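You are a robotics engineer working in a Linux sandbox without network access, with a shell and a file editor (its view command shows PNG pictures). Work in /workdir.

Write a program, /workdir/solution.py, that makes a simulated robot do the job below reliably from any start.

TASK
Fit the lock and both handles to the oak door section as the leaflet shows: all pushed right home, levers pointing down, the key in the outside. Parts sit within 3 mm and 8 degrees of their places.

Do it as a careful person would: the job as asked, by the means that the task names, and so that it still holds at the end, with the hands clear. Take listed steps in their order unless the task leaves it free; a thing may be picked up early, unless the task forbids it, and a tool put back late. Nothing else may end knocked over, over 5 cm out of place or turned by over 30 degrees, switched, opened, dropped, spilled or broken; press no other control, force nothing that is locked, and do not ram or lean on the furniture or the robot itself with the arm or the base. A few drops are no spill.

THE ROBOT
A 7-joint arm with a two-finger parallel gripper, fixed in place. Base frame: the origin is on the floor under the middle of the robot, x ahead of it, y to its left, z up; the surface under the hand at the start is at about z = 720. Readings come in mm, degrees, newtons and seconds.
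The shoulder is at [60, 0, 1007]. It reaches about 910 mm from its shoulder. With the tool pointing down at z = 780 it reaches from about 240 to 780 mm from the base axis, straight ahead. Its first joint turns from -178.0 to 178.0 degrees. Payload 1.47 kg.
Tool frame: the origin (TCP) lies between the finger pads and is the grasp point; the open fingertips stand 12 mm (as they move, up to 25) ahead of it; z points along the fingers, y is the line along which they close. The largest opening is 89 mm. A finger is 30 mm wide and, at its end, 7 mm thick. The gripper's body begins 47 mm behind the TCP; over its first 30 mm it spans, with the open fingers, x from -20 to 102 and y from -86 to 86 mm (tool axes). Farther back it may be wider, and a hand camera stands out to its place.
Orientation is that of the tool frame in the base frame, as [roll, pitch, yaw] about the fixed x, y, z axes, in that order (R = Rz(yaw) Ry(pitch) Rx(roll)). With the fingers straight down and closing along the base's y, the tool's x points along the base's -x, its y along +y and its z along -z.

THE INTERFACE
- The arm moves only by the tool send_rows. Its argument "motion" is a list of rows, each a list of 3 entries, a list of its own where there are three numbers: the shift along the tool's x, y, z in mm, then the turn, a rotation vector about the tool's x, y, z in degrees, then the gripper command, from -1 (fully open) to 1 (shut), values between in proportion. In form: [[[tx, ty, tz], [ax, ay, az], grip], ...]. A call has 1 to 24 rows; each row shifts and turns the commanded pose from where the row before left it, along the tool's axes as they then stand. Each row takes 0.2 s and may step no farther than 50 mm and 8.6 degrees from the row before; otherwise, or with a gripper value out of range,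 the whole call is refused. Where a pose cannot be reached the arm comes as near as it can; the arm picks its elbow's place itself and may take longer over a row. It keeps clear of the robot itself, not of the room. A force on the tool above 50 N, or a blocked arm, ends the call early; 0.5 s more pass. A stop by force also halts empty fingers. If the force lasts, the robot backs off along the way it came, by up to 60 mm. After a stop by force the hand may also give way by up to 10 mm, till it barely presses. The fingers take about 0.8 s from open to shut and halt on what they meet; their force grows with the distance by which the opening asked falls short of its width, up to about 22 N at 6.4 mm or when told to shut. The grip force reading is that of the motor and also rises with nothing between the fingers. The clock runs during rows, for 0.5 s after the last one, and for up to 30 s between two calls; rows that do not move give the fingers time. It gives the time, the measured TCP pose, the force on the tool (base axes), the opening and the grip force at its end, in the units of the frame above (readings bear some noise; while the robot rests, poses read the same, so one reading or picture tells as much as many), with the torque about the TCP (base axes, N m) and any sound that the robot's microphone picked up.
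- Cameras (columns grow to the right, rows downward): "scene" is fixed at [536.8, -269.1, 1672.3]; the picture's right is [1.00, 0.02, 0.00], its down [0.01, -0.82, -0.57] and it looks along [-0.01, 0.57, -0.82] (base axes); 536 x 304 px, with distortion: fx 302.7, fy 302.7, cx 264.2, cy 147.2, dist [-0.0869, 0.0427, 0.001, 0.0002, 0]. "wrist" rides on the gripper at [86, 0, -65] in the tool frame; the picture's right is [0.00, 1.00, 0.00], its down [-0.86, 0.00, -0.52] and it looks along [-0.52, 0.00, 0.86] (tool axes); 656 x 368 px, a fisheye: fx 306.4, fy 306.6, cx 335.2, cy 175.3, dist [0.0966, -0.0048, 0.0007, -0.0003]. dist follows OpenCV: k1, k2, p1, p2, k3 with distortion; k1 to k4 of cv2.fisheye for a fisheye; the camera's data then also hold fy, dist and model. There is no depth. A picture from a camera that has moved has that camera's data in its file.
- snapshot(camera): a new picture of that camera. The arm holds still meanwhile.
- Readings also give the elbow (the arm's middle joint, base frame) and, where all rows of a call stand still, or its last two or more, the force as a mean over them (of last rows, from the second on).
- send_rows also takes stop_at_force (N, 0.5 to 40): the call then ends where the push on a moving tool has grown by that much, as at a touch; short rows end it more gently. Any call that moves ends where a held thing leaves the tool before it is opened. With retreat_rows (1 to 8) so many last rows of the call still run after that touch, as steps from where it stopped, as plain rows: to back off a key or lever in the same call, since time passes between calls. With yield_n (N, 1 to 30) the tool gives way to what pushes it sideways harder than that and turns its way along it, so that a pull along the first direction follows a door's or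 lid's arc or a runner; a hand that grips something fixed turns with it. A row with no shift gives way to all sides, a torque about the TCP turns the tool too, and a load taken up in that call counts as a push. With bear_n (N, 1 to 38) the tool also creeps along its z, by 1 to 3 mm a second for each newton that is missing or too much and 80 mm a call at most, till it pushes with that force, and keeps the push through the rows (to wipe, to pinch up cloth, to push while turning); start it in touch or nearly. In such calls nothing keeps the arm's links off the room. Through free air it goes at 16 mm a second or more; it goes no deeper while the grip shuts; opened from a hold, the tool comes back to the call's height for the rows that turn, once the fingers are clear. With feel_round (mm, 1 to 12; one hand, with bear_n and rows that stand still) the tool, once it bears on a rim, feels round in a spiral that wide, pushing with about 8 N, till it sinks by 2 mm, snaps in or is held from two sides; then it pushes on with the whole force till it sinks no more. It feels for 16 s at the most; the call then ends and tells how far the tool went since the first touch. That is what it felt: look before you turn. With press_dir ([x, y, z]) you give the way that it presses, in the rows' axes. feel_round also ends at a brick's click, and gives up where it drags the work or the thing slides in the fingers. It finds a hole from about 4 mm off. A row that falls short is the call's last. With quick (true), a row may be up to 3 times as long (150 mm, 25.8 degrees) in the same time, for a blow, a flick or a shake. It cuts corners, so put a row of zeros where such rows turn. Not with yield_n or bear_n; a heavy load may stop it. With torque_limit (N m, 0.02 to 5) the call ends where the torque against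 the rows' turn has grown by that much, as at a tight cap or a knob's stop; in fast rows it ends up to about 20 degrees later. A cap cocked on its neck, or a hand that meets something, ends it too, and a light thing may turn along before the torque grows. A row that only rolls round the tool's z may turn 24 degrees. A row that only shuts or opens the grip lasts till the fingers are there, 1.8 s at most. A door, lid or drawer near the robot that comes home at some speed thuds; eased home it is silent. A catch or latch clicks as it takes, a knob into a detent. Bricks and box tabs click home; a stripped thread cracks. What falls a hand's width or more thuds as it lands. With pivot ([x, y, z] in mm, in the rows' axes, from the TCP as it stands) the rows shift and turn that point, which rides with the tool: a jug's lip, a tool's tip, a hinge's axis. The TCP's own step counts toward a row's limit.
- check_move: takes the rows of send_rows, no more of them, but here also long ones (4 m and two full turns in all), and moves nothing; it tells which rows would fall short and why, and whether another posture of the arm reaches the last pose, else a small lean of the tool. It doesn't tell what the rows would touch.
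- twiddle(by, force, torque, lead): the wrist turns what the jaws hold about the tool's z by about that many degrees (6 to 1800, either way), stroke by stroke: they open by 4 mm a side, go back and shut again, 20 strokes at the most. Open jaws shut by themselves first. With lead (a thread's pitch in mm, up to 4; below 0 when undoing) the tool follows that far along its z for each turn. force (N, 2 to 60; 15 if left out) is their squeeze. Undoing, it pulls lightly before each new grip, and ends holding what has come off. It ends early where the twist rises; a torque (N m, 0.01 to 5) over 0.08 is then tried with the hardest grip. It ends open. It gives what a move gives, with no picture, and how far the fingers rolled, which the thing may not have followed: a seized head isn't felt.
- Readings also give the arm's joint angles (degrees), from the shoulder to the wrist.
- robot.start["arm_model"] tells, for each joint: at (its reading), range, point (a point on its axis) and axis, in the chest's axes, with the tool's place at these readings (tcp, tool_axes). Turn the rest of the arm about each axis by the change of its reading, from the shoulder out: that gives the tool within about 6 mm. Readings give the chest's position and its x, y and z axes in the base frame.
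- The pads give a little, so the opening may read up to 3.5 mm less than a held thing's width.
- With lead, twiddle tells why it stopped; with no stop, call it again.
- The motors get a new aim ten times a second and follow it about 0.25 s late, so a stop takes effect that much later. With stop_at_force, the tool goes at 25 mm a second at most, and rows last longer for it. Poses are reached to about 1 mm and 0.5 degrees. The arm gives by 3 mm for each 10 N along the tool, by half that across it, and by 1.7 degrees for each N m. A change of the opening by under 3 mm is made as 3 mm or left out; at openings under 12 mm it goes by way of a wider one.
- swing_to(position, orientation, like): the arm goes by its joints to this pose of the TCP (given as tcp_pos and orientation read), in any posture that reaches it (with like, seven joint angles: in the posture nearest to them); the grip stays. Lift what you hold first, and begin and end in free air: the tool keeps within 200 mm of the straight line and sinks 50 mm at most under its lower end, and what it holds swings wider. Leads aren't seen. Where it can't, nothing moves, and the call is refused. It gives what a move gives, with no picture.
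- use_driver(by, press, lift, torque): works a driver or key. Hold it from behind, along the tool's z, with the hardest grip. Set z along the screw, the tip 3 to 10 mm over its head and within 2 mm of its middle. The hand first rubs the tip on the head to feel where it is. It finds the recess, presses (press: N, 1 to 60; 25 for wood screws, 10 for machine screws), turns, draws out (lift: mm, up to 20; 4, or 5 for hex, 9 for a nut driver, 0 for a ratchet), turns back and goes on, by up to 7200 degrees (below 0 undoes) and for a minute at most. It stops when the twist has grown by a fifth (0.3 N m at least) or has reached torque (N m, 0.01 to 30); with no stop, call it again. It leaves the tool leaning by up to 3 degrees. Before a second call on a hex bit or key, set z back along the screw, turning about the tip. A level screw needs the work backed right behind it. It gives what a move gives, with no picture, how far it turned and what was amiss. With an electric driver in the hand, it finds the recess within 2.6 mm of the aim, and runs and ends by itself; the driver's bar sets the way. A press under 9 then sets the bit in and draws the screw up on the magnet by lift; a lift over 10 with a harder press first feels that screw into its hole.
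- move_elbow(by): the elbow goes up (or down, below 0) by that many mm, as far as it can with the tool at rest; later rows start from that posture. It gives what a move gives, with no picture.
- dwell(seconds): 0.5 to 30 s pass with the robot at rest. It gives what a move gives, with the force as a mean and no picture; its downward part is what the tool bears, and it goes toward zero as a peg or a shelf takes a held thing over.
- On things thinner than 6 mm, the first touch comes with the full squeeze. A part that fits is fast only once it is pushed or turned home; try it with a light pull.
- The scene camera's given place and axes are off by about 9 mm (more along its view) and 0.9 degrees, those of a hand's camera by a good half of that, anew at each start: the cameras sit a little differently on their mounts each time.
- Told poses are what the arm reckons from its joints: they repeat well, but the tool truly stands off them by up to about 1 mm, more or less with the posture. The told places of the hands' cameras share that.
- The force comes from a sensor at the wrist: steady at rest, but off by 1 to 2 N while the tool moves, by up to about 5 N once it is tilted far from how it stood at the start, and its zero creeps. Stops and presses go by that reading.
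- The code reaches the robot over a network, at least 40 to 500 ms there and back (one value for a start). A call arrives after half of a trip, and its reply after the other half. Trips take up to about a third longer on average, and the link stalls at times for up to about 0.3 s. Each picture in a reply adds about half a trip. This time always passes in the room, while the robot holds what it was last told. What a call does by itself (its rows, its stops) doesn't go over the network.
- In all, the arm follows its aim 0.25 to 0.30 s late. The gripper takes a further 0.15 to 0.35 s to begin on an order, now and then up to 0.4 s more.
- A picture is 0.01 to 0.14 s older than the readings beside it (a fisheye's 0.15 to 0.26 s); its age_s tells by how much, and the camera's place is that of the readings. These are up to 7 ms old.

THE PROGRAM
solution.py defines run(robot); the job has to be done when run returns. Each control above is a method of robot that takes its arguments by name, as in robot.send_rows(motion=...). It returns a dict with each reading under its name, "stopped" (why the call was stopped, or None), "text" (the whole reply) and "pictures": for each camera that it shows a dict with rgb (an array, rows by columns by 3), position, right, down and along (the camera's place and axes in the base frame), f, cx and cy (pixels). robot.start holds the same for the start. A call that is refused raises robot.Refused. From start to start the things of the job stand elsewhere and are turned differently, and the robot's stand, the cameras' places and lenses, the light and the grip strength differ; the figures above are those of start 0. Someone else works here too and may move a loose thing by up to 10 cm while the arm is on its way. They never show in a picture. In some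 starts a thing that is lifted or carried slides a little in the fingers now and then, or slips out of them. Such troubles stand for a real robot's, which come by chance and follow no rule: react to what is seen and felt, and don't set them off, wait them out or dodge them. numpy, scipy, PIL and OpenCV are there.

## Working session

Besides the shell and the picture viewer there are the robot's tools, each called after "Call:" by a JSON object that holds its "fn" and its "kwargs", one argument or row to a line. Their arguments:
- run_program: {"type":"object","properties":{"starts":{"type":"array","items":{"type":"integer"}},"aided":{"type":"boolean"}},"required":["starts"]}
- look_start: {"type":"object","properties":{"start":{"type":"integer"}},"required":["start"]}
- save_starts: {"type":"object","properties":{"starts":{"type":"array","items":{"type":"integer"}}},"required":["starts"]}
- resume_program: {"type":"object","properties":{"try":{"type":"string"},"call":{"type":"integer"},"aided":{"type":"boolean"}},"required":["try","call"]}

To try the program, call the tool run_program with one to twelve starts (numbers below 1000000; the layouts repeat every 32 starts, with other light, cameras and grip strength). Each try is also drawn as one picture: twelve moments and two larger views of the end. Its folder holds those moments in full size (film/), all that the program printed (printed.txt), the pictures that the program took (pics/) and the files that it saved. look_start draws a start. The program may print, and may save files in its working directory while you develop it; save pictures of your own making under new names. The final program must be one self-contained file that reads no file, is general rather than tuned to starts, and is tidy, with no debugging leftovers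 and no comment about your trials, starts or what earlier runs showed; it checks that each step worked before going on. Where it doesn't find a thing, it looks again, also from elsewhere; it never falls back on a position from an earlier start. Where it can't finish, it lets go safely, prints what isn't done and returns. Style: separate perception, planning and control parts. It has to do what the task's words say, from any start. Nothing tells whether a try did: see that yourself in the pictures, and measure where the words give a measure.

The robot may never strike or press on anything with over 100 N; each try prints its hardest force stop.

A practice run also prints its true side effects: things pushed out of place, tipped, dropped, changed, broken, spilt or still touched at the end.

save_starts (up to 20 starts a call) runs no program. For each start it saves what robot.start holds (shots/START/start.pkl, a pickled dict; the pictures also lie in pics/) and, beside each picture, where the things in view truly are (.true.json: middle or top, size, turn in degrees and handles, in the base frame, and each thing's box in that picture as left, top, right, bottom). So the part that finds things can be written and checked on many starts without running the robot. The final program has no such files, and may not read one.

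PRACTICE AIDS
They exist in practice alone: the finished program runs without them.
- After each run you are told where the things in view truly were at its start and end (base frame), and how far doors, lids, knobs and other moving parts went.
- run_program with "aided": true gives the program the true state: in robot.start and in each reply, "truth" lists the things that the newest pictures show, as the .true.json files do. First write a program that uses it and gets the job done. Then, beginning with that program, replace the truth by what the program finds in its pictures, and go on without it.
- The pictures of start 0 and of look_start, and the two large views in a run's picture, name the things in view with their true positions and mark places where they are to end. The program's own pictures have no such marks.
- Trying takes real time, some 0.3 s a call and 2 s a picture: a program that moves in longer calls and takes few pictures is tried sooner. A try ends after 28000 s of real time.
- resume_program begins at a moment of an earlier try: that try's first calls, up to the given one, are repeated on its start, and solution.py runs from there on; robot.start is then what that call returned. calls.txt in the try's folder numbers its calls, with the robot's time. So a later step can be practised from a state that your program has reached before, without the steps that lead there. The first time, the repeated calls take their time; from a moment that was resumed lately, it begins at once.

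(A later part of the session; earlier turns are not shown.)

```bash
cd /workdir && cat src/scene.py
```

```text
# =============================================================================
# Perception: what stands where
# =============================================================================

BENCH_HEIGHT = 720.0                # roughly; the door's foot tells it better
SURE = 0.38                         # the least support with which a thing counts as seen
GONE = 0.25                         # with less, a thing is no longer there
HOME_TOLERANCE = 1.5
MOST_SLACK = 2.1
SPINDLE_PLAY = 2.3                  # degrees, in the lock's hub
GAUGE_LENGTHS = 0, -3, 3, -7, 7, -12, 12, -20, 20
SEATED = (2, 2, 0.4, 3, 3, 4)        # how far a part in a holder may be from where the holder has it
BENCH_CELL = 10.0
BENCH_RADIUS = 600.0                # the parts lie this near the door
SLIPS = [(0, 0, 0), (0, 4, 0), (0, 9, 0), (4, 0, 0), (-4, 0, 0), (0, 0, 9), (0, 0, -9)]     # along, across, round
REACH = 880.0                       # nothing farther from the base axis can be picked up


def best_of(items):
    return max(items, key=lambda item: item.support, default=None)


class Scene:
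    """The door, the bench top, and the things that have been found."""

    def __init__(self):
        self.door, self.items, self.bench, self.walls = None, [], np.zeros((0, 3)), []

    def without(self, *items):
        return [item for item in self.items if item not in items]

    def of(self, *kinds):
        return [item for item in self.items if item.kind in kinds]

    @property
    def foot(self):
        """The door's frame, lowered to the bench."""
        return self.door.T @ shift(0, 0, -DOOR_HEIGHT)

    @property
    def height(self):
        return BENCH_HEIGHT if self.door is None else self.foot[2, 3]

    def fitted(self):
        return [item for item in self.items if item.home is not None]

    def lift_needed(self, part):
        """How far the part has to rise to be clear of a holder."""
        return 75.0 if part.kind is LEVER and part.T[2, 2] > 0.7 else 45.0

    def free_spots(self, part, count):
        """Points of the bench, apart from each other, with the most room round them for the part."""
        points = self.bench[np.abs(np.linalg.norm(self.bench[:, :2], axis=1) - 550) < 190][::5]
        radius = np.linalg.norm(points[:, :2], axis=1)
        room = np.min([cdist(points[:, :2], apply(item.T, item.shape.outline[::3])[:, :2]).min(1) for item in self.without(part)], 0)
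        inland = (cdist(points, self.bench) < part.shape.radius + 25).sum(1) * BENCH_CELL ** 2 / (np.pi * (part.shape.radius + 25) ** 2)
        worth, spots = np.minimum(room, part.shape.radius + 70) + 200 * inland - 0.25 * np.abs(radius - 520), []
        for _ in range(count):
            spots.append(points[np.argmax(worth)])
            worth[np.linalg.norm(points - spots[-1], axis=1) < 90] = -np.inf
        return spots

    def weigh(self, item, pictures, others, give=None):
        """Fit the item to the pictures that show it best, and note their support; give starts with the item's y, levelled."""
        large = item.shape.radius > 150
        views = best_pictures(item.centre[None], pictures, others, 8 if large else 5)[0]
        if views:
            fit([item], views, others, give or ((20, 20, 6, 1, 1, 10) if large else (10, 10, 4, 8, 8, 12)),
                (12, 6, 3) if large else (8, 4, 2.5), frame(item.centre, item.T[:3, 1] + 1e-6 * X, Z))
        item.support = support(item, views, others) * min(1, 0.6 + 0.2 * len(views)) if views else 0.0
        return item

    def polish(self, item, pictures, others, give=None):
        """Weigh the item, and its look-alike poses too; it takes the best of them."""
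        self.weigh(item, pictures, others, give)
        for _ in range(3):
            rivals = [self.weigh(Item(item.kind, item.T @ doubt), pictures, others, give) for doubt in item.kind.doubts]
            rival = best_of(rival for rival in rivals if rival.support > item.support + 0.01 and self.has_room(rival, others))
            if rival is None:
                break
            item.T, item.support = rival.T, rival.support
        return item

    def seek(self, kind, spots, pictures, others):
        """The best borne out thing of this kind near the spots that is clear of the others, or None."""
        for picture in pictures:
            picture.explain(others)
        found = [self.weigh(Item(kind, T), pictures, others) for T in search(kind.shape, kind.rests, spots, pictures, others)]
        found = sorted((item for item in found if self.has_room(item, others)), key=lambda item: -item.support)
        found = [self.polish(item, pictures, others) for item in found[:4] if item.support > found[0].support - 0.1]
        return best_of(item for item in found if self.has_room(item, others))

    def settle(self, part):
        """Put a part that is seen to all but touch the bench right onto it."""
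        gap = apply(part.T, part.shape.outline)[:, 2].min() - self.height
        if part.home is None and -5 < gap < 2:
            part.T = shift(0, 0, -gap) @ part.T

    def has_room(self, item, others):
        outline = apply(item.T, item.shape.outline)
        middle = outline[np.linalg.norm(outline - item.centre, axis=1) < 45]
        sunk = item.kind in PARTS and np.any(middle[:, 2] < self.foot[2, 3] - 5)
        return not sunk and all(item.clearance(other, 0) > -6 for other in others)

    def find_door(self, spots, pictures):
        door = self.seek(DOOR, spots, pictures, [])
        if door is not None and door.support > 0.25:
            self.door, self.items = door, [door]
        return self.door is not None

    def calibrate(self, pictures):
        """Fix the door's pose and the camera's place on the hand together."""
        for _ in range(2):
            self.polish(self.door, pictures, [])
            fit([self.door], pictures, [], (10, 10, 10, 1, 1, 5), (10, 6, 4, 2.5, 2), mount_give=(6, 6, 6, 1, 1, 1))
        self.door.support = support(self.door, pictures)

    def map_bench(self, pictures):
        """Find the points round the door where the pictures show bare bench top."""
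        steps = np.arange(-700, 701, BENCH_CELL)
        local = np.array([(a, b, 0) for a, b in itertools.product(steps, steps)])
        points = apply(self.foot, local)
        tones = np.array([np.where(picture.visible(points, self.items)[:, None],
                                   picture.sample(picture.project(points)[None])[0], np.nan) for picture in pictures])
        hues = np.dstack([np.log(tones[..., :1] + 15) / 15, tones[..., 1:] / (tones[..., :1] + 15)])
        usual = np.nanmedian(hues[:, self.door.shape.solids[2].distance(local - DOOR_HEIGHT * Z) < 60], (0, 1))
        votes = (np.abs(hues - usual).max(2) < 0.06).sum(0)
        bare = (votes > 0.6 * np.isfinite(tones[..., 0]).sum(0)).reshape(len(steps), -1).astype(np.uint8)
        bare = cv2.morphologyEx(bare, cv2.MORPH_OPEN, np.ones((3, 3)))
        patches = cv2.connectedComponents(cv2.dilate(bare, np.ones((5, 5))))[1] * bare
        self.bench = np.unique(np.r_[self.bench, points[patches.ravel() == np.bincount(patches[patches > 0]).argmax()]], axis=0)
        self.put_up_walls()

    def put_up_walls(self):
        """Bar the room beside the bench, which hasn't been looked at."""
        local = apply(inv(self.foot), self.bench)
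        self.walls = [Thing(Shape().box(local[:, 0].min() + 100, 600, y, y + side * 60, 0, 600, edges=False), self.foot)
                      for side, y in ((-1, local[:, 1].min() - 80), (1, local[:, 1].max() + 80))]

    def resting_spots(self, centre, radius):
        """Spots round the centre, on the bench and on the boards, near which a part could lie."""
        spots = spots_round(np.r_[centre[:2], self.foot[2, 3]], radius)
        spots = spots[np.linalg.norm(spots[:, :2], axis=1) < REACH]
        on_bench = np.array([np.any(np.abs(self.bench - spot).max(1) < CELL) for spot in spots])
        on_board = np.array([any(board.distance(spot[None], CELL) < CELL / 2 for board in self.of(DOOR, *BOARDS)) for spot in spots])
        return np.r_[spots[on_bench], spots[on_board] + BOARD_THICKNESS * Z]

    def lacks(self, kind):
        return len(self.of(kind)) < max(1, len(kind.homes))

    def unfitted(self, kind):
        """How many homes of this kind are still empty."""
        return len(kind.homes) - sum(item.kind is kind for item in self.fitted())

    def keep(self, item, least=SURE):
        if item is not None and item.support > least:
            self.items.append(item)
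        return item in self.items

    def find_missing(self, pictures, centre, radius):
        """Search these pictures for all that isn't known: boards, leaflets, parts in their holders, loose parts."""
        for kind in filter(self.lacks, BOARDS + LEAFLETS):
            self.keep(self.seek(kind, spots_round(np.r_[centre[:2], self.foot[2, 3]], radius + 100), pictures, self.items), 0.48)
        if not len(self.bench):
            self.map_bench(pictures)
        for board in self.of(*BOARDS):
            for kind, poses in board.kind.holders.items():
                if self.lacks(kind):
                    held = [self.weigh(Item(kind, board.T @ T), pictures, self.items, SEATED) for T in poses]
                    best = self.polish(best_of(held), pictures, self.items, SEATED)
                    self.keep(best if self.has_room(best, self.without(board)) else None)
        for kind in PARTS:
            while self.lacks(kind) and self.keep(self.seek(kind, self.resting_spots(centre, radius), pictures, self.items), 0.3):
                pass

    def shows(self, item, pictures, share):
        """In how many of the pictures this share of the item is in view."""
        points, count = apply(item.T, item.shape.points), 0
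        for picture in pictures:
            front = points[~item.hides(picture.eye, points)]
            near = np.linalg.norm(item.centre - picture.eye) < 550
            count += near and picture.visible(front, self.without(item)).mean() > share
        return count

    def refit(self, item, pictures):
        """Fit a loose thing anew; a part is taken to rest level unless the pictures clearly say otherwise."""
        kind, others = item.kind, self.without(item)
        if kind not in PARTS:
            return self.polish(item, pictures, others, (4, 4, 1.5, 0.3, 0.3, 2))
        free = self.polish(Item(kind, item.T), pictures, others, (4, 4, 3, 6, 6, 6))
        flat = best_of(self.polish(Item(kind, T), pictures, others, (4, 4, 1, 6 if kind.wheel and abs(T[2, 1]) < 0.1 else 0.1, 0.1, 6))
                       for T in kind.levelled(item.T) + kind.levelled(free.T))
        best = flat if flat is not None and flat.support > free.support - 0.05 else free
        item.T, item.support = best.T, best.support
        self.settle(item)
        return item

    def review(self, pictures, centre, radius):
        """Fit the loose things near the centre to new pictures; forget those that are gone, and return them."""
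        gone = []
        for item in self.of(*BOARDS, *LEAFLETS) + self.of(*PARTS):
            near = item.home is None and item.distance(centre[None], radius) < radius
            views = best_pictures(item.centre[None], pictures, self.without(item), 8)[0] if near else []
            if self.shows(item, views, 0.6 if item.kind in PARTS else 0.4) >= 2 and self.refit(item, views).support < GONE:
                gone.append(item)
                self.items.remove(item)
        return gone

    def confirm(self, part, picture):
        """Fit a part that is about to be taken to a close picture; whether it is still there."""
        seen = Item(part.kind, part.T)
        fit([seen], [picture], self.without(part), (0.7, 0.7, 0.3, 0.2, 0.2, 0.4), (8, 4, 2.5))
        part.support = support(seen, [picture], self.without(part))
        if part.support > GONE:
            part.T = seen.T
        return part.support > GONE

    def register(self, picture, base):
        """Correct the picture's tool pose by the door or a board in it, and return that pose."""
        if base is not None:
            items = [base, *self.fitted()] if base is self.door else [base]
            body = [Thing(item.shape, item.T) for item in items]
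            give = (0.8, 0.8, 0.8, 0.12, 0.12, 0.12) if base is self.door else (1.5, 1.5, 0.8, 0.15, 0.15, 0.4)
            fit(body, [picture], self.without(*items), give, (6, 3, 2), shift(picture.tool[:3, 3]))
            picture.move_to(base.T @ inv(body[0].T) @ picture.tool)
        return picture.tool

    def homes(self, kind):
        """The kind's homes in the door's frame. A spindle that bears just one lever tips within its play."""
        levers, hub = [item.home for item in self.fitted() if item.kind is LEVER], SPINDLE.homes[0]
        tilt = SPINDLE_PLAY * (levers.count(0) - levers.count(1)) * (kind in (SPINDLE, LEVER))
        return [hub @ turn(X, tilt) @ inv(hub) @ home for home in kind.homes]

    def home_of(self, part):
        return self.door.T @ self.homes(part.kind)[part.home]

    def target(self, part, site, picture):
        """The part's pose at the site, moved sideways along with what it goes on or into, as the picture shows that."""
        for anchor in self.of(part.kind.anchor) if site.home is not None else ():
            end = anchor.shape.outline[:, 1].max() * -np.sign(site.way @ anchor.T[:3, 1]) * Y
            seen, sideways = Thing(anchor.shape, anchor.T), self.door.T[:3, 0]
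            give = (0.2, 0.5, 0.1, 1.0, 0.1, 1.0) if anchor.kind is SPINDLE else (0.3, 0.5, 0.1, 0.1, 0.1, 0.1)
            fit([seen], [picture], self.without(anchor), give, (4, 2), anchor.T)
            offset = apply(seen.T, end) - apply(self.home_of(anchor), end)
            return shift((offset @ sideways) * sideways + (part.kind is KEY) * (offset @ site.way) * site.way) @ site.T
        return site.T

    def place(self, part, site, short):
        part.home = site.home
        part.T = shift(-short * site.way) @ (site.T if site.home is None else self.home_of(part))

    def sides_of(self, way):
        """The door's sides, -1 outside and 1 inside, that show a part which went in this way."""
        return (1,) if way @ self.door.T[:3, 1] < -0.5 else (-1,)

    def way_home(self, part):
        """The direction from a part in the door towards its home."""
        axis = self.home_of(part)[:3, :3] @ part.kind.entry
        return -axis if part.kind.through and (self.home_of(part) - part.T)[:3, 3] @ axis < 0 else axis

    def shortfall(self, part):
        return (self.home_of(part) - part.T)[:3, 3] @ self.way_home(part)

    def slack(self, part):
        """How far from home the part is best left: two levers that move as one with the spindle share a small gap."""
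        shares = [self.shortfall(lever) / 2 for lever in self.fitted() if lever.kind is part.kind is LEVER]
        return sum(shares) if len(shares) == 2 and 0.6 < sum(shares) < MOST_SLACK else 0.0

    def gauge(self, part, pictures):
        """See how far a part in the door stands from its home."""
        home, others, entry = self.home_of(part), self.without(part), part.kind.entry
        rivals = [Item(part.kind, part.T)] + [Item(part.kind, home @ shift(length * entry)) for length in GAUGE_LENGTHS]
        swing = (2, 1.5, 1) if part.kind is LEVER else (0.3, 0.3, 0.3)
        for rival in rivals:
            fit([rival], pictures, others, np.r_[0.3 + 2.5 * np.abs(entry), swing], (6, 3, 2), rival.T)
            rival.support = support(rival, pictures, others) + 0.02 * (rival is rivals[0])
        best = best_of(rivals)
        part.T, part.support = home @ shift((apply(inv(home), best.T[:3, 3]) @ entry) * entry), best.support

    def inspect(self, pictures):
        """Gauge the parts in the door that the pictures show, and forget those that have come off; those that aren't home."""
        for picture in pictures:
            self.register(picture, self.door)
        gauged = []
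        for part in self.fitted():
            if self.shows(part, pictures, 0.04 if part.kind.through else 0.15):
                self.gauge(part, pictures)
                if part.support < GONE and part.kind not in (LOCK, CYLINDER, SPINDLE) and self.shows(part, pictures, 0.6):
                    self.items.remove(part)
                else:
                    gauged.append(part)
        return [part for part in gauged if self.shortfall(part) > max(HOME_TOLERANCE, self.slack(part) + 0.6)]


class Load:
    """A part between the pads. Its pose in the tool frame follows from where it lay and from the pictures since."""

    def __init__(self, part, grip, tool):
        self.part, self.contact, self.exact = part, grip.contact, grip.exact
        self.held = self.guess = grip.contact.seated(inv(tool) @ part.T)
        self.views, self.touches = [], []       # a touch is the tool's pose when a point of the part met the door's top

    def fitted(self, T, slip, views, give, reaches):
        line = T[:3, :3] @ self.contact.line
        about = frame(apply(T, self.contact.point), line, np.cross(line, Y))
        item = Item(self.part.kind, about @ twist((slip[0], 0, slip[1], 0, slip[2], 0)) @ inv(about) @ T)
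        fit([item], views, [], give, reaches, about)
        item.support = support(item, views[-1:])
        return item

    def see(self, view):
        """Take in a new picture, given in the tool frame; whether the part has slid."""
        earlier, roll = self.views[-3:], 0.1 if self.contact.flat or self.part.kind is ROSE else 1.0
        steady = self.fitted(self.guess, SLIPS[0], [*earlier, view], (0.5, 0.2, 0.3, roll, 0.3, 0.2), (5, 3, 2))
        self.held, self.views, self.part.support = steady.T, [*earlier, view], steady.support
        if not earlier:
            return False
        slid = best_of(self.fitted(steady.T, slip, [view], (3, 0.2, 3, 4 * roll, 6, 0.2), (12, 6, 3, 2)) for slip in SLIPS)
        gain, loss = slid.support - steady.support, support(steady, earlier) - support(slid, earlier)
        if gain < 0.04 or gain + loss < 0.16:
            return False
        self.held = self.guess = slid.T
        self.views, self.touches, self.part.support = [view], [], slid.support
        return True
```

```bash
cd /workdir && cat src/models.py src/kinds.py src/grips.py src/arm.py
```

```text
# =============================================================================
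# Models of the hand and of the things on the bench
# =============================================================================

FULL_OPENING = 88.8
BOARD_THICKNESS = 8.6
DOOR_HEIGHT = 190.0                 # from the bench to the door's upper edge


def fingertip(opening):
    """How far the fingertips stand ahead of the TCP; they swing on an arc."""
    return np.sqrt(55.0 ** 2 - (opening / 2 - 9) ** 2) - 30


def add_fingers(shape, opening):
    tip, pad = fingertip(opening), opening / 2
    for side in (-1, 1):
        shape.box(-15, 15, side * pad, side * (pad + 7.5), tip - 42, tip, edges=False)
        shape.box(-10.5, 10.5, side * (pad + 3), side * (pad + 13), tip - 42, tip - 11, edges=False)
        link = np.array([[pad + 3, tip - 44], [pad + 21, tip - 38], [pad + 50, tip - 68], [pad + 50, tip - 88], [10, -85]])
        shape.prism(link * (side, 1), -15, 15, ALONG_X, edges=False)
    return shape


@lru_cache(maxsize=None)
def fingers_shape(opening):
    return add_fingers(Shape(), opening)


@lru_cache(maxsize=None)
def hand_shape(opening):
    """The whole hand; all but the fingers is some mm oversize."""
    shape = add_fingers(Shape(), opening)
    shape.box(-25, 25, -57, 57, -85, -44, edges=False).box(-42, 42, -54, 54, -160, -80, edges=False)
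    shape.box(-63, -30, -30, 30, -130, -80, edges=False)
    shape.prism(arc((0, 0), 48, count=9)[:-1], -300, -160, edges=False)
    return shape.prism([[30, -142], [121, -113], [121, -57], [67, -57], [30, -112]], -20, 20, ALONG_Y, edges=False)


def keyhole(centre, radius, end, half):
    """The profile of a lock cylinder, its stem towards -x."""
    neck = np.degrees(np.arcsin(half / radius))
    return np.r_[arc(centre, radius, neck - 180, 180 - neck), [[end, centre[1] + half], [end, centre[1] - half]]]


def door_shape():
    """Origin on the upper edge; x towards the spindle's end, y from the outside to the inside."""
    shape = Shape(5).tint(YELLOW, (-110, 0, -20), (110, 0, -20), 16)
    shape.box(-119.7, 119.7, -22.1, 22.1, -115.2, 0).box(-120, 120, -22, 22, -180, -115, edges=False)
    shape.box(-135, 135, -64.8, 64.8, -DOOR_HEIGHT, -179.5).mark(rectangle(-95.5, 95.5, -11.2, 11.2), 0)
    for side in (-1, 1):
        for outline in (arc((36, -50), 8.7), arc((17, -50), 3.25), arc((55, -50), 3.25), keyhole((-30, -50), 9.2, -55.3, 5.75)):
            shape.mark(outline, side * 22.1, ALONG_Y, 2.5)
        shape.mark(rectangle(-65.3, 5.3, -106.5, -88), side * 22.1, ALONG_Y)
        gusset = np.array([[22.1, -89.9], [31.9, -89.9], [60.5, -179.5], [22.1, -179.5]]) * (side, 1)
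        shape.prism(gusset, 89.7, 112.2, ALONG_X).prism(gusset, -112.2, -89.7, ALONG_X)
    return shape


def board_shape(row):
    """A parts board with a lever block and two disc slots in a row at this y; origin on its top."""
    shape = Shape(5).tint(YELLOW, (-140, 0, 0), (140, 0, 0)).tint(YELLOW, (-60, -80, 0), (-60, 80, 0))
    shape.box(-154.8, 154.8, -89.9, 89.9, -BOARD_THICKNESS, 0).box(-124.8, -85.1, row - 19.8, row + 19.8, 0, 56.5)
    shape.mark(arc((-105, row), 10.3, 22.5, 382.5, 9), 56.5, spacing=2.5)
    for x in (20, 110):
        shape.box(x - 30.1, x + 30.1, row - 13.2, row + 13.2, 0, 12.2).mark(rectangle(x - 21.9, x + 21.9, row - 5.2, row + 5.2), 12.2)
    return shape


def lock_board_shape():
    return board_shape(-45).box(-49.7, 109.9, 33.8, 66.8, 0, 28).mark(rectangle(-40.8, 101, 42.2, 58.4), 28)


def cylinder_board_shape():
    shape = board_shape(45).box(-44, -26, -56, -28, 0, 14.5, edges=False)
    for x0, x1, y in ((19, 61, -60), (19, 61, -20), (98, 128, -60), (98, 128, 0)):
        shape.box(x0, x1, y - 4, y + 4, 0, 17.5, edges=False)
    return shape


def leaflet_shape(depth, height):
    """A leaflet on its stand; origin on the bench, the printed side towards -y."""
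    foot, top = -depth / 2, depth / 2 - 37
    shape = Shape(8).tint(GREY, (-200, 0, 1), (200, 0, 1))
    shape.prism([[foot, 0], [top, height], [top + 3, height - 2], [foot + 4, 0]], -210, 210, ALONG_X, edges=False)
    shape.box(-210, 210, foot, -foot, 0, 1.5, edges=False)
    shape.line([[-210, foot, 2], [-210, top, height], [210, top, height], [210, foot, 2], [-210, foot, 2]])
    shape.line([[-210, foot + 6, 2], [-210, -foot, 2], [210, -foot, 2], [210, foot + 6, 2]])
    rib = [[-foot - 10, 2], [foot + 0.72 * (top - foot) + 4, 0.72 * height], [foot + 5, 2]]
    for x in (-126, 126):
        shape.prism(rib, x - 1, x + 1, ALONG_X, edges=False).line(lift(np.array(rib[:2]), x, ALONG_X))
    return shape


def lock_shape():
    """Origin on the middle of the faceplate, the latch towards +x."""
    shape = Shape(4).tint(GREY, (-76, 0, -1), (-46, 0, -1), 5).tint(GREY, (4, 0, -1), (22, 0, -1), 5).tint(GREY, (66, 0, -1), (76, 0, -1), 2)
    shape.tint(YELLOW, (38, 1, 5), (50, 1, 5), 6).box(-94.7, 94.7, -11, 11, -2.5, 0).box(-69.8, 69.8, -6.5, 6.5, -74, -2.5)
    shape.prism([[-6.3, 0], [6.3, 0], [6.3, 12.7], [2.5, 12.7]], 32, 56.2, ALONG_X).mark(rectangle(-38, -4.3, -4.9, 4.9), 0)
    return shape.mark(arc((-83.2, 0), 2.2), 0, spacing=2).mark(arc((83.2, 0), 2.2), 0, spacing=2)


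def cylinder_shape():
    """Origin in the middle of the round part, the stem towards -x."""
    shape = Shape(2).tint(YELLOW, (-12, -25, 0), (-12, 25, 0), 16)
    shape.rod((0, 0), 8.27, -32.8, 32.8, ALONG_Y).box(-24.6, -6.7, -32.8, 32.8, -4.87, 4.87)
    for side in (-1, 1):
        shape.line(lift(arc((0, 0), 8.27, -140, 140), side * 4.7, ALONG_Y))
        shape.mark(rectangle(-6.25, 2.3, -1.1, 1.1), side * 32.8, ALONG_Y, 1)
    return shape


def spindle_shape():
    shape = Shape(4).tint(GREY, (0, -48, 0), (0, 48, 0), 12)
    section = np.concatenate([np.array([[4, -3.2], [4, 3.2]]) @ turn(Z, angle)[:2, :2].T for angle in range(0, 360, 90)])
    shape.prism(section, -53.8, 53.8, ALONG_Y, edges=False).box(-2.9, 2.9, -54.9, 54.9, -2.9, 2.9, edges=False)
    for plane, side in itertools.product((ALONG_Z, ALONG_Z @ turn(Y, 90)), (-1, 1)):
        shape.mark(rectangle(-3.2, 3.2, -53.8, 53.8), side * 4, plane)
    for side in (-1, 1):
        shape.mark(rectangle(-2.9, 2.9, -2.9, 2.9), side * 54.9, ALONG_Y, 2)
    return shape


def plate_shape():
    shape = Shape(2.5).tint(GREY, (-12, 0, 15), (12, 0, 15), 6).tint(GREY, (-12, 0, -15), (12, 0, -15), 6)
    shape.rod((0, 0), 24.7, -4.8, 4.8, ALONG_Y)
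    for y in (-4.8, 4.8):
        shape.mark(keyhole((7.6, 0), 9.45, -17, 6), y, ALONG_Y)
    return shape


def rose_shape():
    """Origin on the face that meets the door, the pegs towards +y."""
    shape = Shape(2.5).tint(GREY, (-12, -5, 15), (12, -5, 15), 6).tint(GREY, (-12, -5, -15), (12, -5, -15), 6)
    shape.rod((0, 0), 24.7, -9.8, 0, ALONG_Y)
    for x in (-19.2, 19.2):
        shape.rod((x, 0), 2.75, 0, 12.4, ALONG_Y)
    return shape.mark(arc((0, 0), 7.1), 0, ALONG_Y).mark(arc((0, 0), 7.1), -9.8, ALONG_Y)


def lever_shape():
    """Origin at the socket's mouth, which faces +y; the grip points along -z."""
    shape = Shape(3).tint(GREY, (0, -6, 0), (0, -50, 0), 5).tint(GREY, (0, -46.6, -12), (0, -46.6, -108), 10)
    shape.rod((0, 0), 9.3, -58.3, 0, ALONG_Y).rod((0, -46.6), 9.1, -114.5, -9.3, ALONG_Z, (True, False))
    return shape.mark(rectangle(-4.4, 4.4, -4.4, 4.4), 0, ALONG_Y, 2)


def key_shape():
    """Origin at the shoulder, the blade towards +y."""
    corners = (((7, -5.5), 0), ((-7, -5.5), 90), ((-7, -21.4), 180), ((7, -21.4), 270))
    bow = np.concatenate([arc(centre, 5.45, angle, angle + 90, 4) for centre, angle in corners])
    shape = Shape(2).tint(RED, (-7, -6, 0), (-7, -21, 0)).tint(RED, (7, -6, 0), (7, -21, 0)).prism(bow, -3.9, 3.9, edges=False)
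    for z in (-3.9, 3.9):
        shape.mark(bow, z).mark(arc((0, -19.7), 2.1), z)
    shape.box(-4.3, 4.4, 0, 25.4, -1, 1, edges=False).line([[4.5, 0, 0], [4.5, 4, 0]])
    return shape.line([[-4.3, 0, 0], [-4.3, 22.4, 0], [0, 25.4, 0]])
class Kind:
    """A kind of thing: its shape, how it may lie, and where it belongs in the door.

    twins are turns that leave the shape as it is, doubts are moves after which it looks much the same.
    A part goes in along entry, in its own frame, on or into its anchor; a through part may go either way.
    A wheel can stand anywhere on its rim.
    """

    def __init__(self, name, shape, attitudes=(np.eye(4),), twins=(), doubts=(), homes=(), holders=None,
                 entry=Y, anchor=None, through=False, wheel=False):
        self.name, self.shape, self.attitudes, self.doubts, self.homes = name, shape, attitudes, doubts, homes
        self.twins, self.holders = [np.eye(4), *twins], holders or {}
        self.entry, self.anchor, self.through, self.wheel = entry, anchor, through, wheel

    @cached_property
    def rests(self):
        return resting(self.shape, self.attitudes, np.clip(600 / self.shape.radius, 5, 15))

    def levelled(self, T):
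        """The poses near T in which the thing rests as it does on a level top or in a holder."""
        ups = np.array([twin[:3, :3] @ attitude[2, :3] for attitude in (*self.attitudes, np.eye(4)) for twin in self.twins])
        if self.wheel:
            ups = np.r_[ups[np.abs(ups[:, 1]) > 0.1], [unit(T[2, :3] * (1, 0, 1))]]
        swings = np.cross(np.unique(ups[ups @ T[2, :3] > 0.96].round(4), axis=0), T[2, :3])
        return [T @ shift(self.shape.centre) @ twist([0, 0, 0, *np.degrees(swing)]) @ shift(-self.shape.centre) for swing in swings]


def both_faces(home):
    """A home on the door's outside, and the one opposite."""
    return [home, shift(home[:3, 3] * (1, -1, 1)) @ turn(Z, 180)]


def either_way(axis, *lengths):
    return [shift(sign * length * axis) for length in lengths for sign in (-1, 1)]


def common_holders(row):
    """Poses, on a board, of parts in the holders that both boards have."""
    return {LEVER: [shift(-105, row, 115) @ turn(Z, a) @ shift(0, 46.6, 0) for a in range(0, 360, 15)],
            PLATE: [shift(20, row, 25.4) @ turn(Z, a) for a in (0, 180)],
            ROSE: [shift(110, row, 25.4) @ turn(Z, a) @ shift(0, 4.9, 0) for a in (0, 180)]}


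LOCK = Kind("lock", lock_shape(), [np.eye(4), turn(X, 86.5), turn(X, -86.5)], doubts=[turn(Z, 180)], homes=[np.eye(4)], entry=-Z)
CYLINDER = Kind("cylinder", cylinder_shape(), [turn(Y, -8)], [turn(X, 180)], homes=[shift(-30, 0, -50)], through=True)
SPINDLE = Kind("spindle", spindle_shape(), doubts=either_way(Y, 5), homes=[shift(36, 0, -50)], through=True,
               twins=[turn(Z, a) @ turn(Y, b) for a in (0, 180) for b in (0, 90, 180, 270)][1:])
PLATE = Kind("keyhole plate", plate_shape(), [turn(X, 90), *(turn(Y, a) for a in range(-90, 91, 45))], [turn(X, 180)],
             [turn(Y, a) for a in range(45, 360, 45)], [shift(-38, -27, -50), shift(-38, 27, -50) @ turn(X, 180)],
             anchor=CYLINDER, wheel=True)
ROSE = Kind("rose", rose_shape(), [turn(X, 90), turn(X, -60), *(turn(Y, a) for a in range(0, 180, 45))], [turn(Y, 180)],
            [shift(0, -9.8, 0) @ turn(Z, 180), *(turn(Y, a) for a in range(30, 180, 30))], both_faces(shift(36, -22, -50)),
            wheel=True)
LEVER = Kind("lever", lever_shape(), [turn(Y, 90), turn(Y, -90)], homes=both_faces(shift(36, -32, -50)),
             doubts=either_way(Y, 7) + either_way(Z, 7, 15), anchor=SPINDLE)
KEY = Kind("key", key_shape(), twins=[turn(Y, 180)], homes=[shift(-32, -33, -50)], anchor=CYLINDER)
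PARTS = LOCK, LEVER, CYLINDER, SPINDLE, KEY, PLATE, ROSE       # the easiest to tell apart come first

DOOR = Kind("door", door_shape(), doubts=[turn(Z, 180), *either_way(X, 12, 24)])
BOARDS = (Kind("lock board", lock_board_shape(),
               holders={**common_holders(-45), LOCK: [shift(30, 50, 74) @ turn(Z, a) for a in (0, 180)]}),
          Kind("cylinder board", cylinder_board_shape(),
               holders={**common_holders(45), CYLINDER: [shift(48.1, -40, 22.8)], SPINDLE: [shift(115, -30, 18.4)],
                        KEY: [shift(-35, -26.7, 18.6)]}))
LEAFLETS = tuple(Kind("leaflet", leaflet_shape(*size), doubts=either_way(Y, 12, 25)) for size in ((235, 236), (193, 265)))


class Item(Thing):
    """A thing of a known kind, with how well the last pictures bore it out, and its home once it is fitted."""

    def __init__(self, kind, T):
        super().__init__(kind.shape, T)
        self.kind, self.support, self.home = kind, 0.0, None
# =============================================================================
# Planning: ways to hold each kind of part, and how it goes into the door
# =============================================================================

PAD_HALF = 15.0
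FEELS = [(0, 0, 0), (0.7, 0, 0), (-0.7, 0, 0), (0, 0.7, 0), (0, -0.7, 0), (0, 0, 2), (0, 0, -2),
         (1.4, 0, 0), (-1.4, 0, 0), (1.0, 1.0, 0), (-1.0, -1.0, 0), (1.0, -1.0, 0), (-1.0, 1.0, 0)]     # sideways, upwards, roll


class Contact:
    """Where the pads touch a part: along a line on either side of a point, on flat or on round faces."""

    def __init__(self, point, closing, line, length, width, flat):
        self.point, self.closing, self.line = np.array(point, float), closing, line
        self.length, self.width, self.flat = length, width, flat

    def grips(self, approach, leans, offsets, depths, cost=0.0, exact=True):
        """Grips whose pads cover enough of the line: turned about the closing axis, moved sideways, and more or less deep."""
        spots = np.linspace(-0.5, 0.5, 21)[:, None] * self.length * self.line
        spots = spots + np.array([-1, 1])[:, None, None] * (0 if self.flat else 2.5) * np.cross(self.closing, self.line)
        for lean, offset, depth in itertools.product(leans, offsets, depths):
            ahead = apply(turn(self.closing, lean), approach)
            side = unit(np.cross(self.closing, ahead))
            covered = np.all((np.abs(spots @ side - offset) < PAD_HALF - 0.5) & (spots @ ahead < depth - 0.3), 0)
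            cover = covered.mean() * self.length / min(self.length, 24)
            place = self.point + offset * side - (fingertip(self.width) - depth) * ahead
            for sign in (1, -1) if cover > 0.55 else ():
                yield Grip(self, frame(place, sign * side, ahead), cost + 2 * max(0, 1 - cover) + max(0, 7 - depth) / 15, exact)

    def corner_grips(self, approach, leans, dip, cost=0.0, exact=True):
        """Leaning grips for a part that lies flat: the pads' lowest corner goes no deeper than dip."""
        for lean in leans:
            ahead = apply(turn(self.closing, lean), approach)
            side = unit(np.cross(self.closing, ahead))
            corner = dip * approach + np.sign(lean) * np.cross(self.closing, approach) * -1.2
            place = self.point + corner - np.sign(side @ approach) * PAD_HALF * side - fingertip(self.width) * ahead
            for sign in (1, -1):
                yield Grip(self, frame(place, sign * side, ahead), cost + abs(lean) / 60, exact)

    def seated(self, held):
        """The part's pose in the tool frame once the pads have centred and squared it."""
        axis = held[:3, :3] @ (self.closing if self.flat else self.line)
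        square = np.sign(axis[1]) * Y if self.flat else unit(axis * (1, 0, 1))
        point, swing = apply(held, self.point), np.cross(axis, square)
        return shift(point * (1, 0, 1)) @ turn(unit(swing), np.degrees(np.linalg.norm(swing))) @ shift(-point) @ held


class Grip:
    """The tool's pose in a part's frame. Only exact grips serve to fit the part; the others just move it."""

    def __init__(self, contact, tool, cost=0.0, exact=True):
        self.contact, self.tool, self.cost, self.exact, self.width = contact, tool, cost, exact, contact.width


def lock_grips():
    for x in (0, -15, 12):
        faceplate = Contact((x, 0, -1.2), Y, X, 60, 22, True)
        yield from faceplate.grips(-Z, range(-45, 46, 15), [0], [8], abs(x) / 30)
        for skew in (-12, -7, 7, 12):
            yield from faceplate.grips(apply(turn(X, skew), -Z), (-15, 0, 15), [0], [8], abs(x) / 30 + abs(skew) / 8, False)
        for approach in (Y, -Y):
            yield from Contact((x, 0, -37), Z, X, 60, 74, True).grips(approach, (-12, 0, 12), [0], (2, 4), abs(x) / 30, False)


def cylinder_grips():
    for approach, end in itertools.product((Z, -Z), (-1, 1)):
        contact = Contact((-8.2, end * 22.8, 0), X, Y, 20, 32.8, False)
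        yield from contact.grips(approach, range(-30, 31, 10), (-7, -4.5, 0, 4.5, 7), (3, 4, 6))


def spindle_grips():
    for roll in (0, 90, 180, 270):
        closing, approach = apply(turn(Y, roll), [X, -Z])
        yield from Contact((0, 0, 0), closing, Y, 60, 7.8, True).grips(approach, range(-33, 34, 11), [0], (2.5, 7))


def disc_grips(middle):
    for roll in range(0, 360, 10):
        closing, approach = apply(turn(Y, roll), [X, -Z])
        contact = Contact((0, middle, 0), closing, Y, 9.7, 49.4, False)
        yield from contact.grips(approach, range(-60, 61, 15), (-11.5, -9, 0, 9, 11.5), (4, 7))
        for face in (Y, -Y):
            yield from contact.grips(face, [0], [0], [3.6], exact=False)
            yield from contact.corner_grips(face, (-36, -30, -24, -15, 15, 24, 30, 36), 3.6, 0.5)


def lever_grips():
    for y in (-40, -36, -44):
        yield from Contact((0, y, 0), X, Y, 36, 18.6, True).grips(-Z, range(-30, 31, 10), [0], (20, 12), abs(y + 40) / 20)
    for z, face, roll in itertools.product((-40, -32, -50, -62), (0, 180), (0, -8, 8, -16, 16, -28, 28)):
        closing, approach = apply(turn(Z, face + roll), [Y, -X])
        contact, cost = Contact((0, -46.6, z), closing, Z, 60, 18.2, False), abs(z + 40) / 20 + abs(roll) / 40
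        yield from contact.grips(approach, [0], [0], (6, 4), cost, False)
        for dip in (7.6, 6.2):
            yield from contact.corner_grips(approach, (-45, -38, -31, -24, -15, 15), dip, cost + (7.6 - dip) / 3, False)


def key_grips():
    for approach in (Z, -Z):
        yield from Contact((0, -13.5, 0), X, Y, 16, 24.8, True).grips(approach, range(-30, 31, 10), (-5, 5), (2.5, 7))


class Fitting:
    """How a kind of part is put into the door.

    It first meets something when depth short of home. It may be let go when most_short from home and
    pushed on, with the fingers open by straddle, at its back. Its leading end lies front ahead of its
    origin and reaches down by sole; if that end is a pair of pegs, they stand so far to either side.
    """

    def __init__(self, grips, depth, most_short, back, front=0.0, sole=0.0, straddle=0, pegs=0.0):
        self.grips, self.depth, self.most_short, self.back = list(grips), depth, most_short, np.array(back, float)
        self.front, self.sole, self.straddle, self.pegs = front, sole, straddle, pegs


FITTINGS = {LOCK: Fitting(lock_grips(), 74, 34, (12, 0, 0)),
            CYLINDER: Fitting(cylinder_grips(), 55, 16, (-8, -33, 0), 33, 8.5),
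            SPINDLE: Fitting(spindle_grips(), 77, 44, (0, -55, 0), 55, 4),
            PLATE: Fitting(disc_grips(0), 11, 3, (0, -5, 0), 5, 25, 41),
            ROSE: Fitting(disc_grips(-4.9), 33, 4, (0, -10, 0), 12.5, 2.75, 24, 19.2),
            LEVER: Fitting(lever_grips(), 23, 3, (0, -58.3, 0), 0, 9.5),
            KEY: Fitting(key_grips(), 25.4, 2, (0, -26.9, 0), 25.4, 1)}
STEPS = (LOCK,), (CYLINDER, SPINDLE), (PLATE, ROSE), (LEVER,), (KEY,)      # the leaflet's order
# =============================================================================
# Control: the arm, the hand and the hand camera
# =============================================================================

MOST_ROWS = 24


class Setback(Exception):
    """A step went wrong in a way that calls for a new look and a new plan."""


def told_pose(reply):
    return pose(Rotation.from_euler("xyz", reply["orientation"], degrees=True).as_matrix(), reply["tcp_pos"])


class Arm:
    """Moves the tool and keeps track of it: tool is where it is, goal where the motors were last told to take it."""

    def __init__(self, robot):
        self.robot, self.opening = robot, FULL_OPENING
        self.note(robot.start)
        view = robot.start["pictures"]["wrist"]
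        self.mount = Mount(inv(self.tool) @ frame(view["position"], view["right"], view["along"]))

    def note(self, reply, goal=None):
        self.tool, self.q = told_pose(reply), np.array(reply["joint angles"], float)
        self.width, self.force = max(0.0, reply["width"]), np.array(reply["wrist_force"], float)
        followed = goal is not None and np.all(np.less(gap_between(goal, self.tool), (1.0, 0.4)))
        self.goal = blend(goal, self.tool, 0.3) if followed else self.tool

    def rows(self, poses):
        steps = [untwist(inv(A) @ B).tolist() for A, B in zip([self.goal, *poses], poses)]
        return [[step[:3], step[3:], 1 - 2 * self.opening / FULL_OPENING] for step in steps]

    def send(self, poses, **options):
        """One call through these poses; whether it ran to its end."""
        reply = self.robot.send_rows(motion=self.rows(poses), **options)
        self.note(reply, None if reply["stopped"] else poses[-1])
        return not reply["stopped"]

    def follow(self, poses, **options):
        """Lead the tool through the poses and let it come to rest; whether it got there."""
        poses = [T for A, B in zip([self.goal, *poses], [*poses, poses[-1]]) for T in in_steps(A, B, 44, 7.5)]
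        while poses:
            poses[:1] = in_steps(self.goal, poses[0], 48, 8.3)
            batch, poses = poses[:MOST_ROWS], poses[MOST_ROWS:]
            if not self.send(batch, **options) or gap_between(self.tool, batch[-1])[0] > 20:
                return False
        return True

    def slide(self, goal, step, force=None):
        """Go straight to the goal in steps of this length, or until the push grows by force."""
        return self.follow(in_steps(self.goal, goal, step, 3), **({"stop_at_force": force} if force else {}))

    def touch_down(self, reach, force):
        """Sink by small steps until the tool is pushed up with this force; its pose then, or None."""
        start, unloaded = self.goal, self.force[2]
        for depth in np.arange(0.3, reach, 0.3):
            self.send([raised(start, -depth * Z)])
            if self.force[2] - unloaded > force:
                return self.tool
        return None

    def feel_in(self, way, width, force):
        """Bear on a rim along the way, feel round for the hole, and push on into it."""
        self.note(self.robot.send_rows(motion=self.rows([self.goal] * 2), bear_n=force, feel_round=width,
                                       press_dir=(way @ self.tool[:3, :3]).tolist()))

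    def open_to(self, opening):
        if abs(opening - self.opening) > 0.5:
            self.opening = min(opening, FULL_OPENING)
            self.send([self.goal])
            self.send([self.goal])

    def picture(self):
        return Picture(self.robot.snapshot(camera="wrist")["pictures"]["wrist"], self.tool, self.width, self.mount)
```

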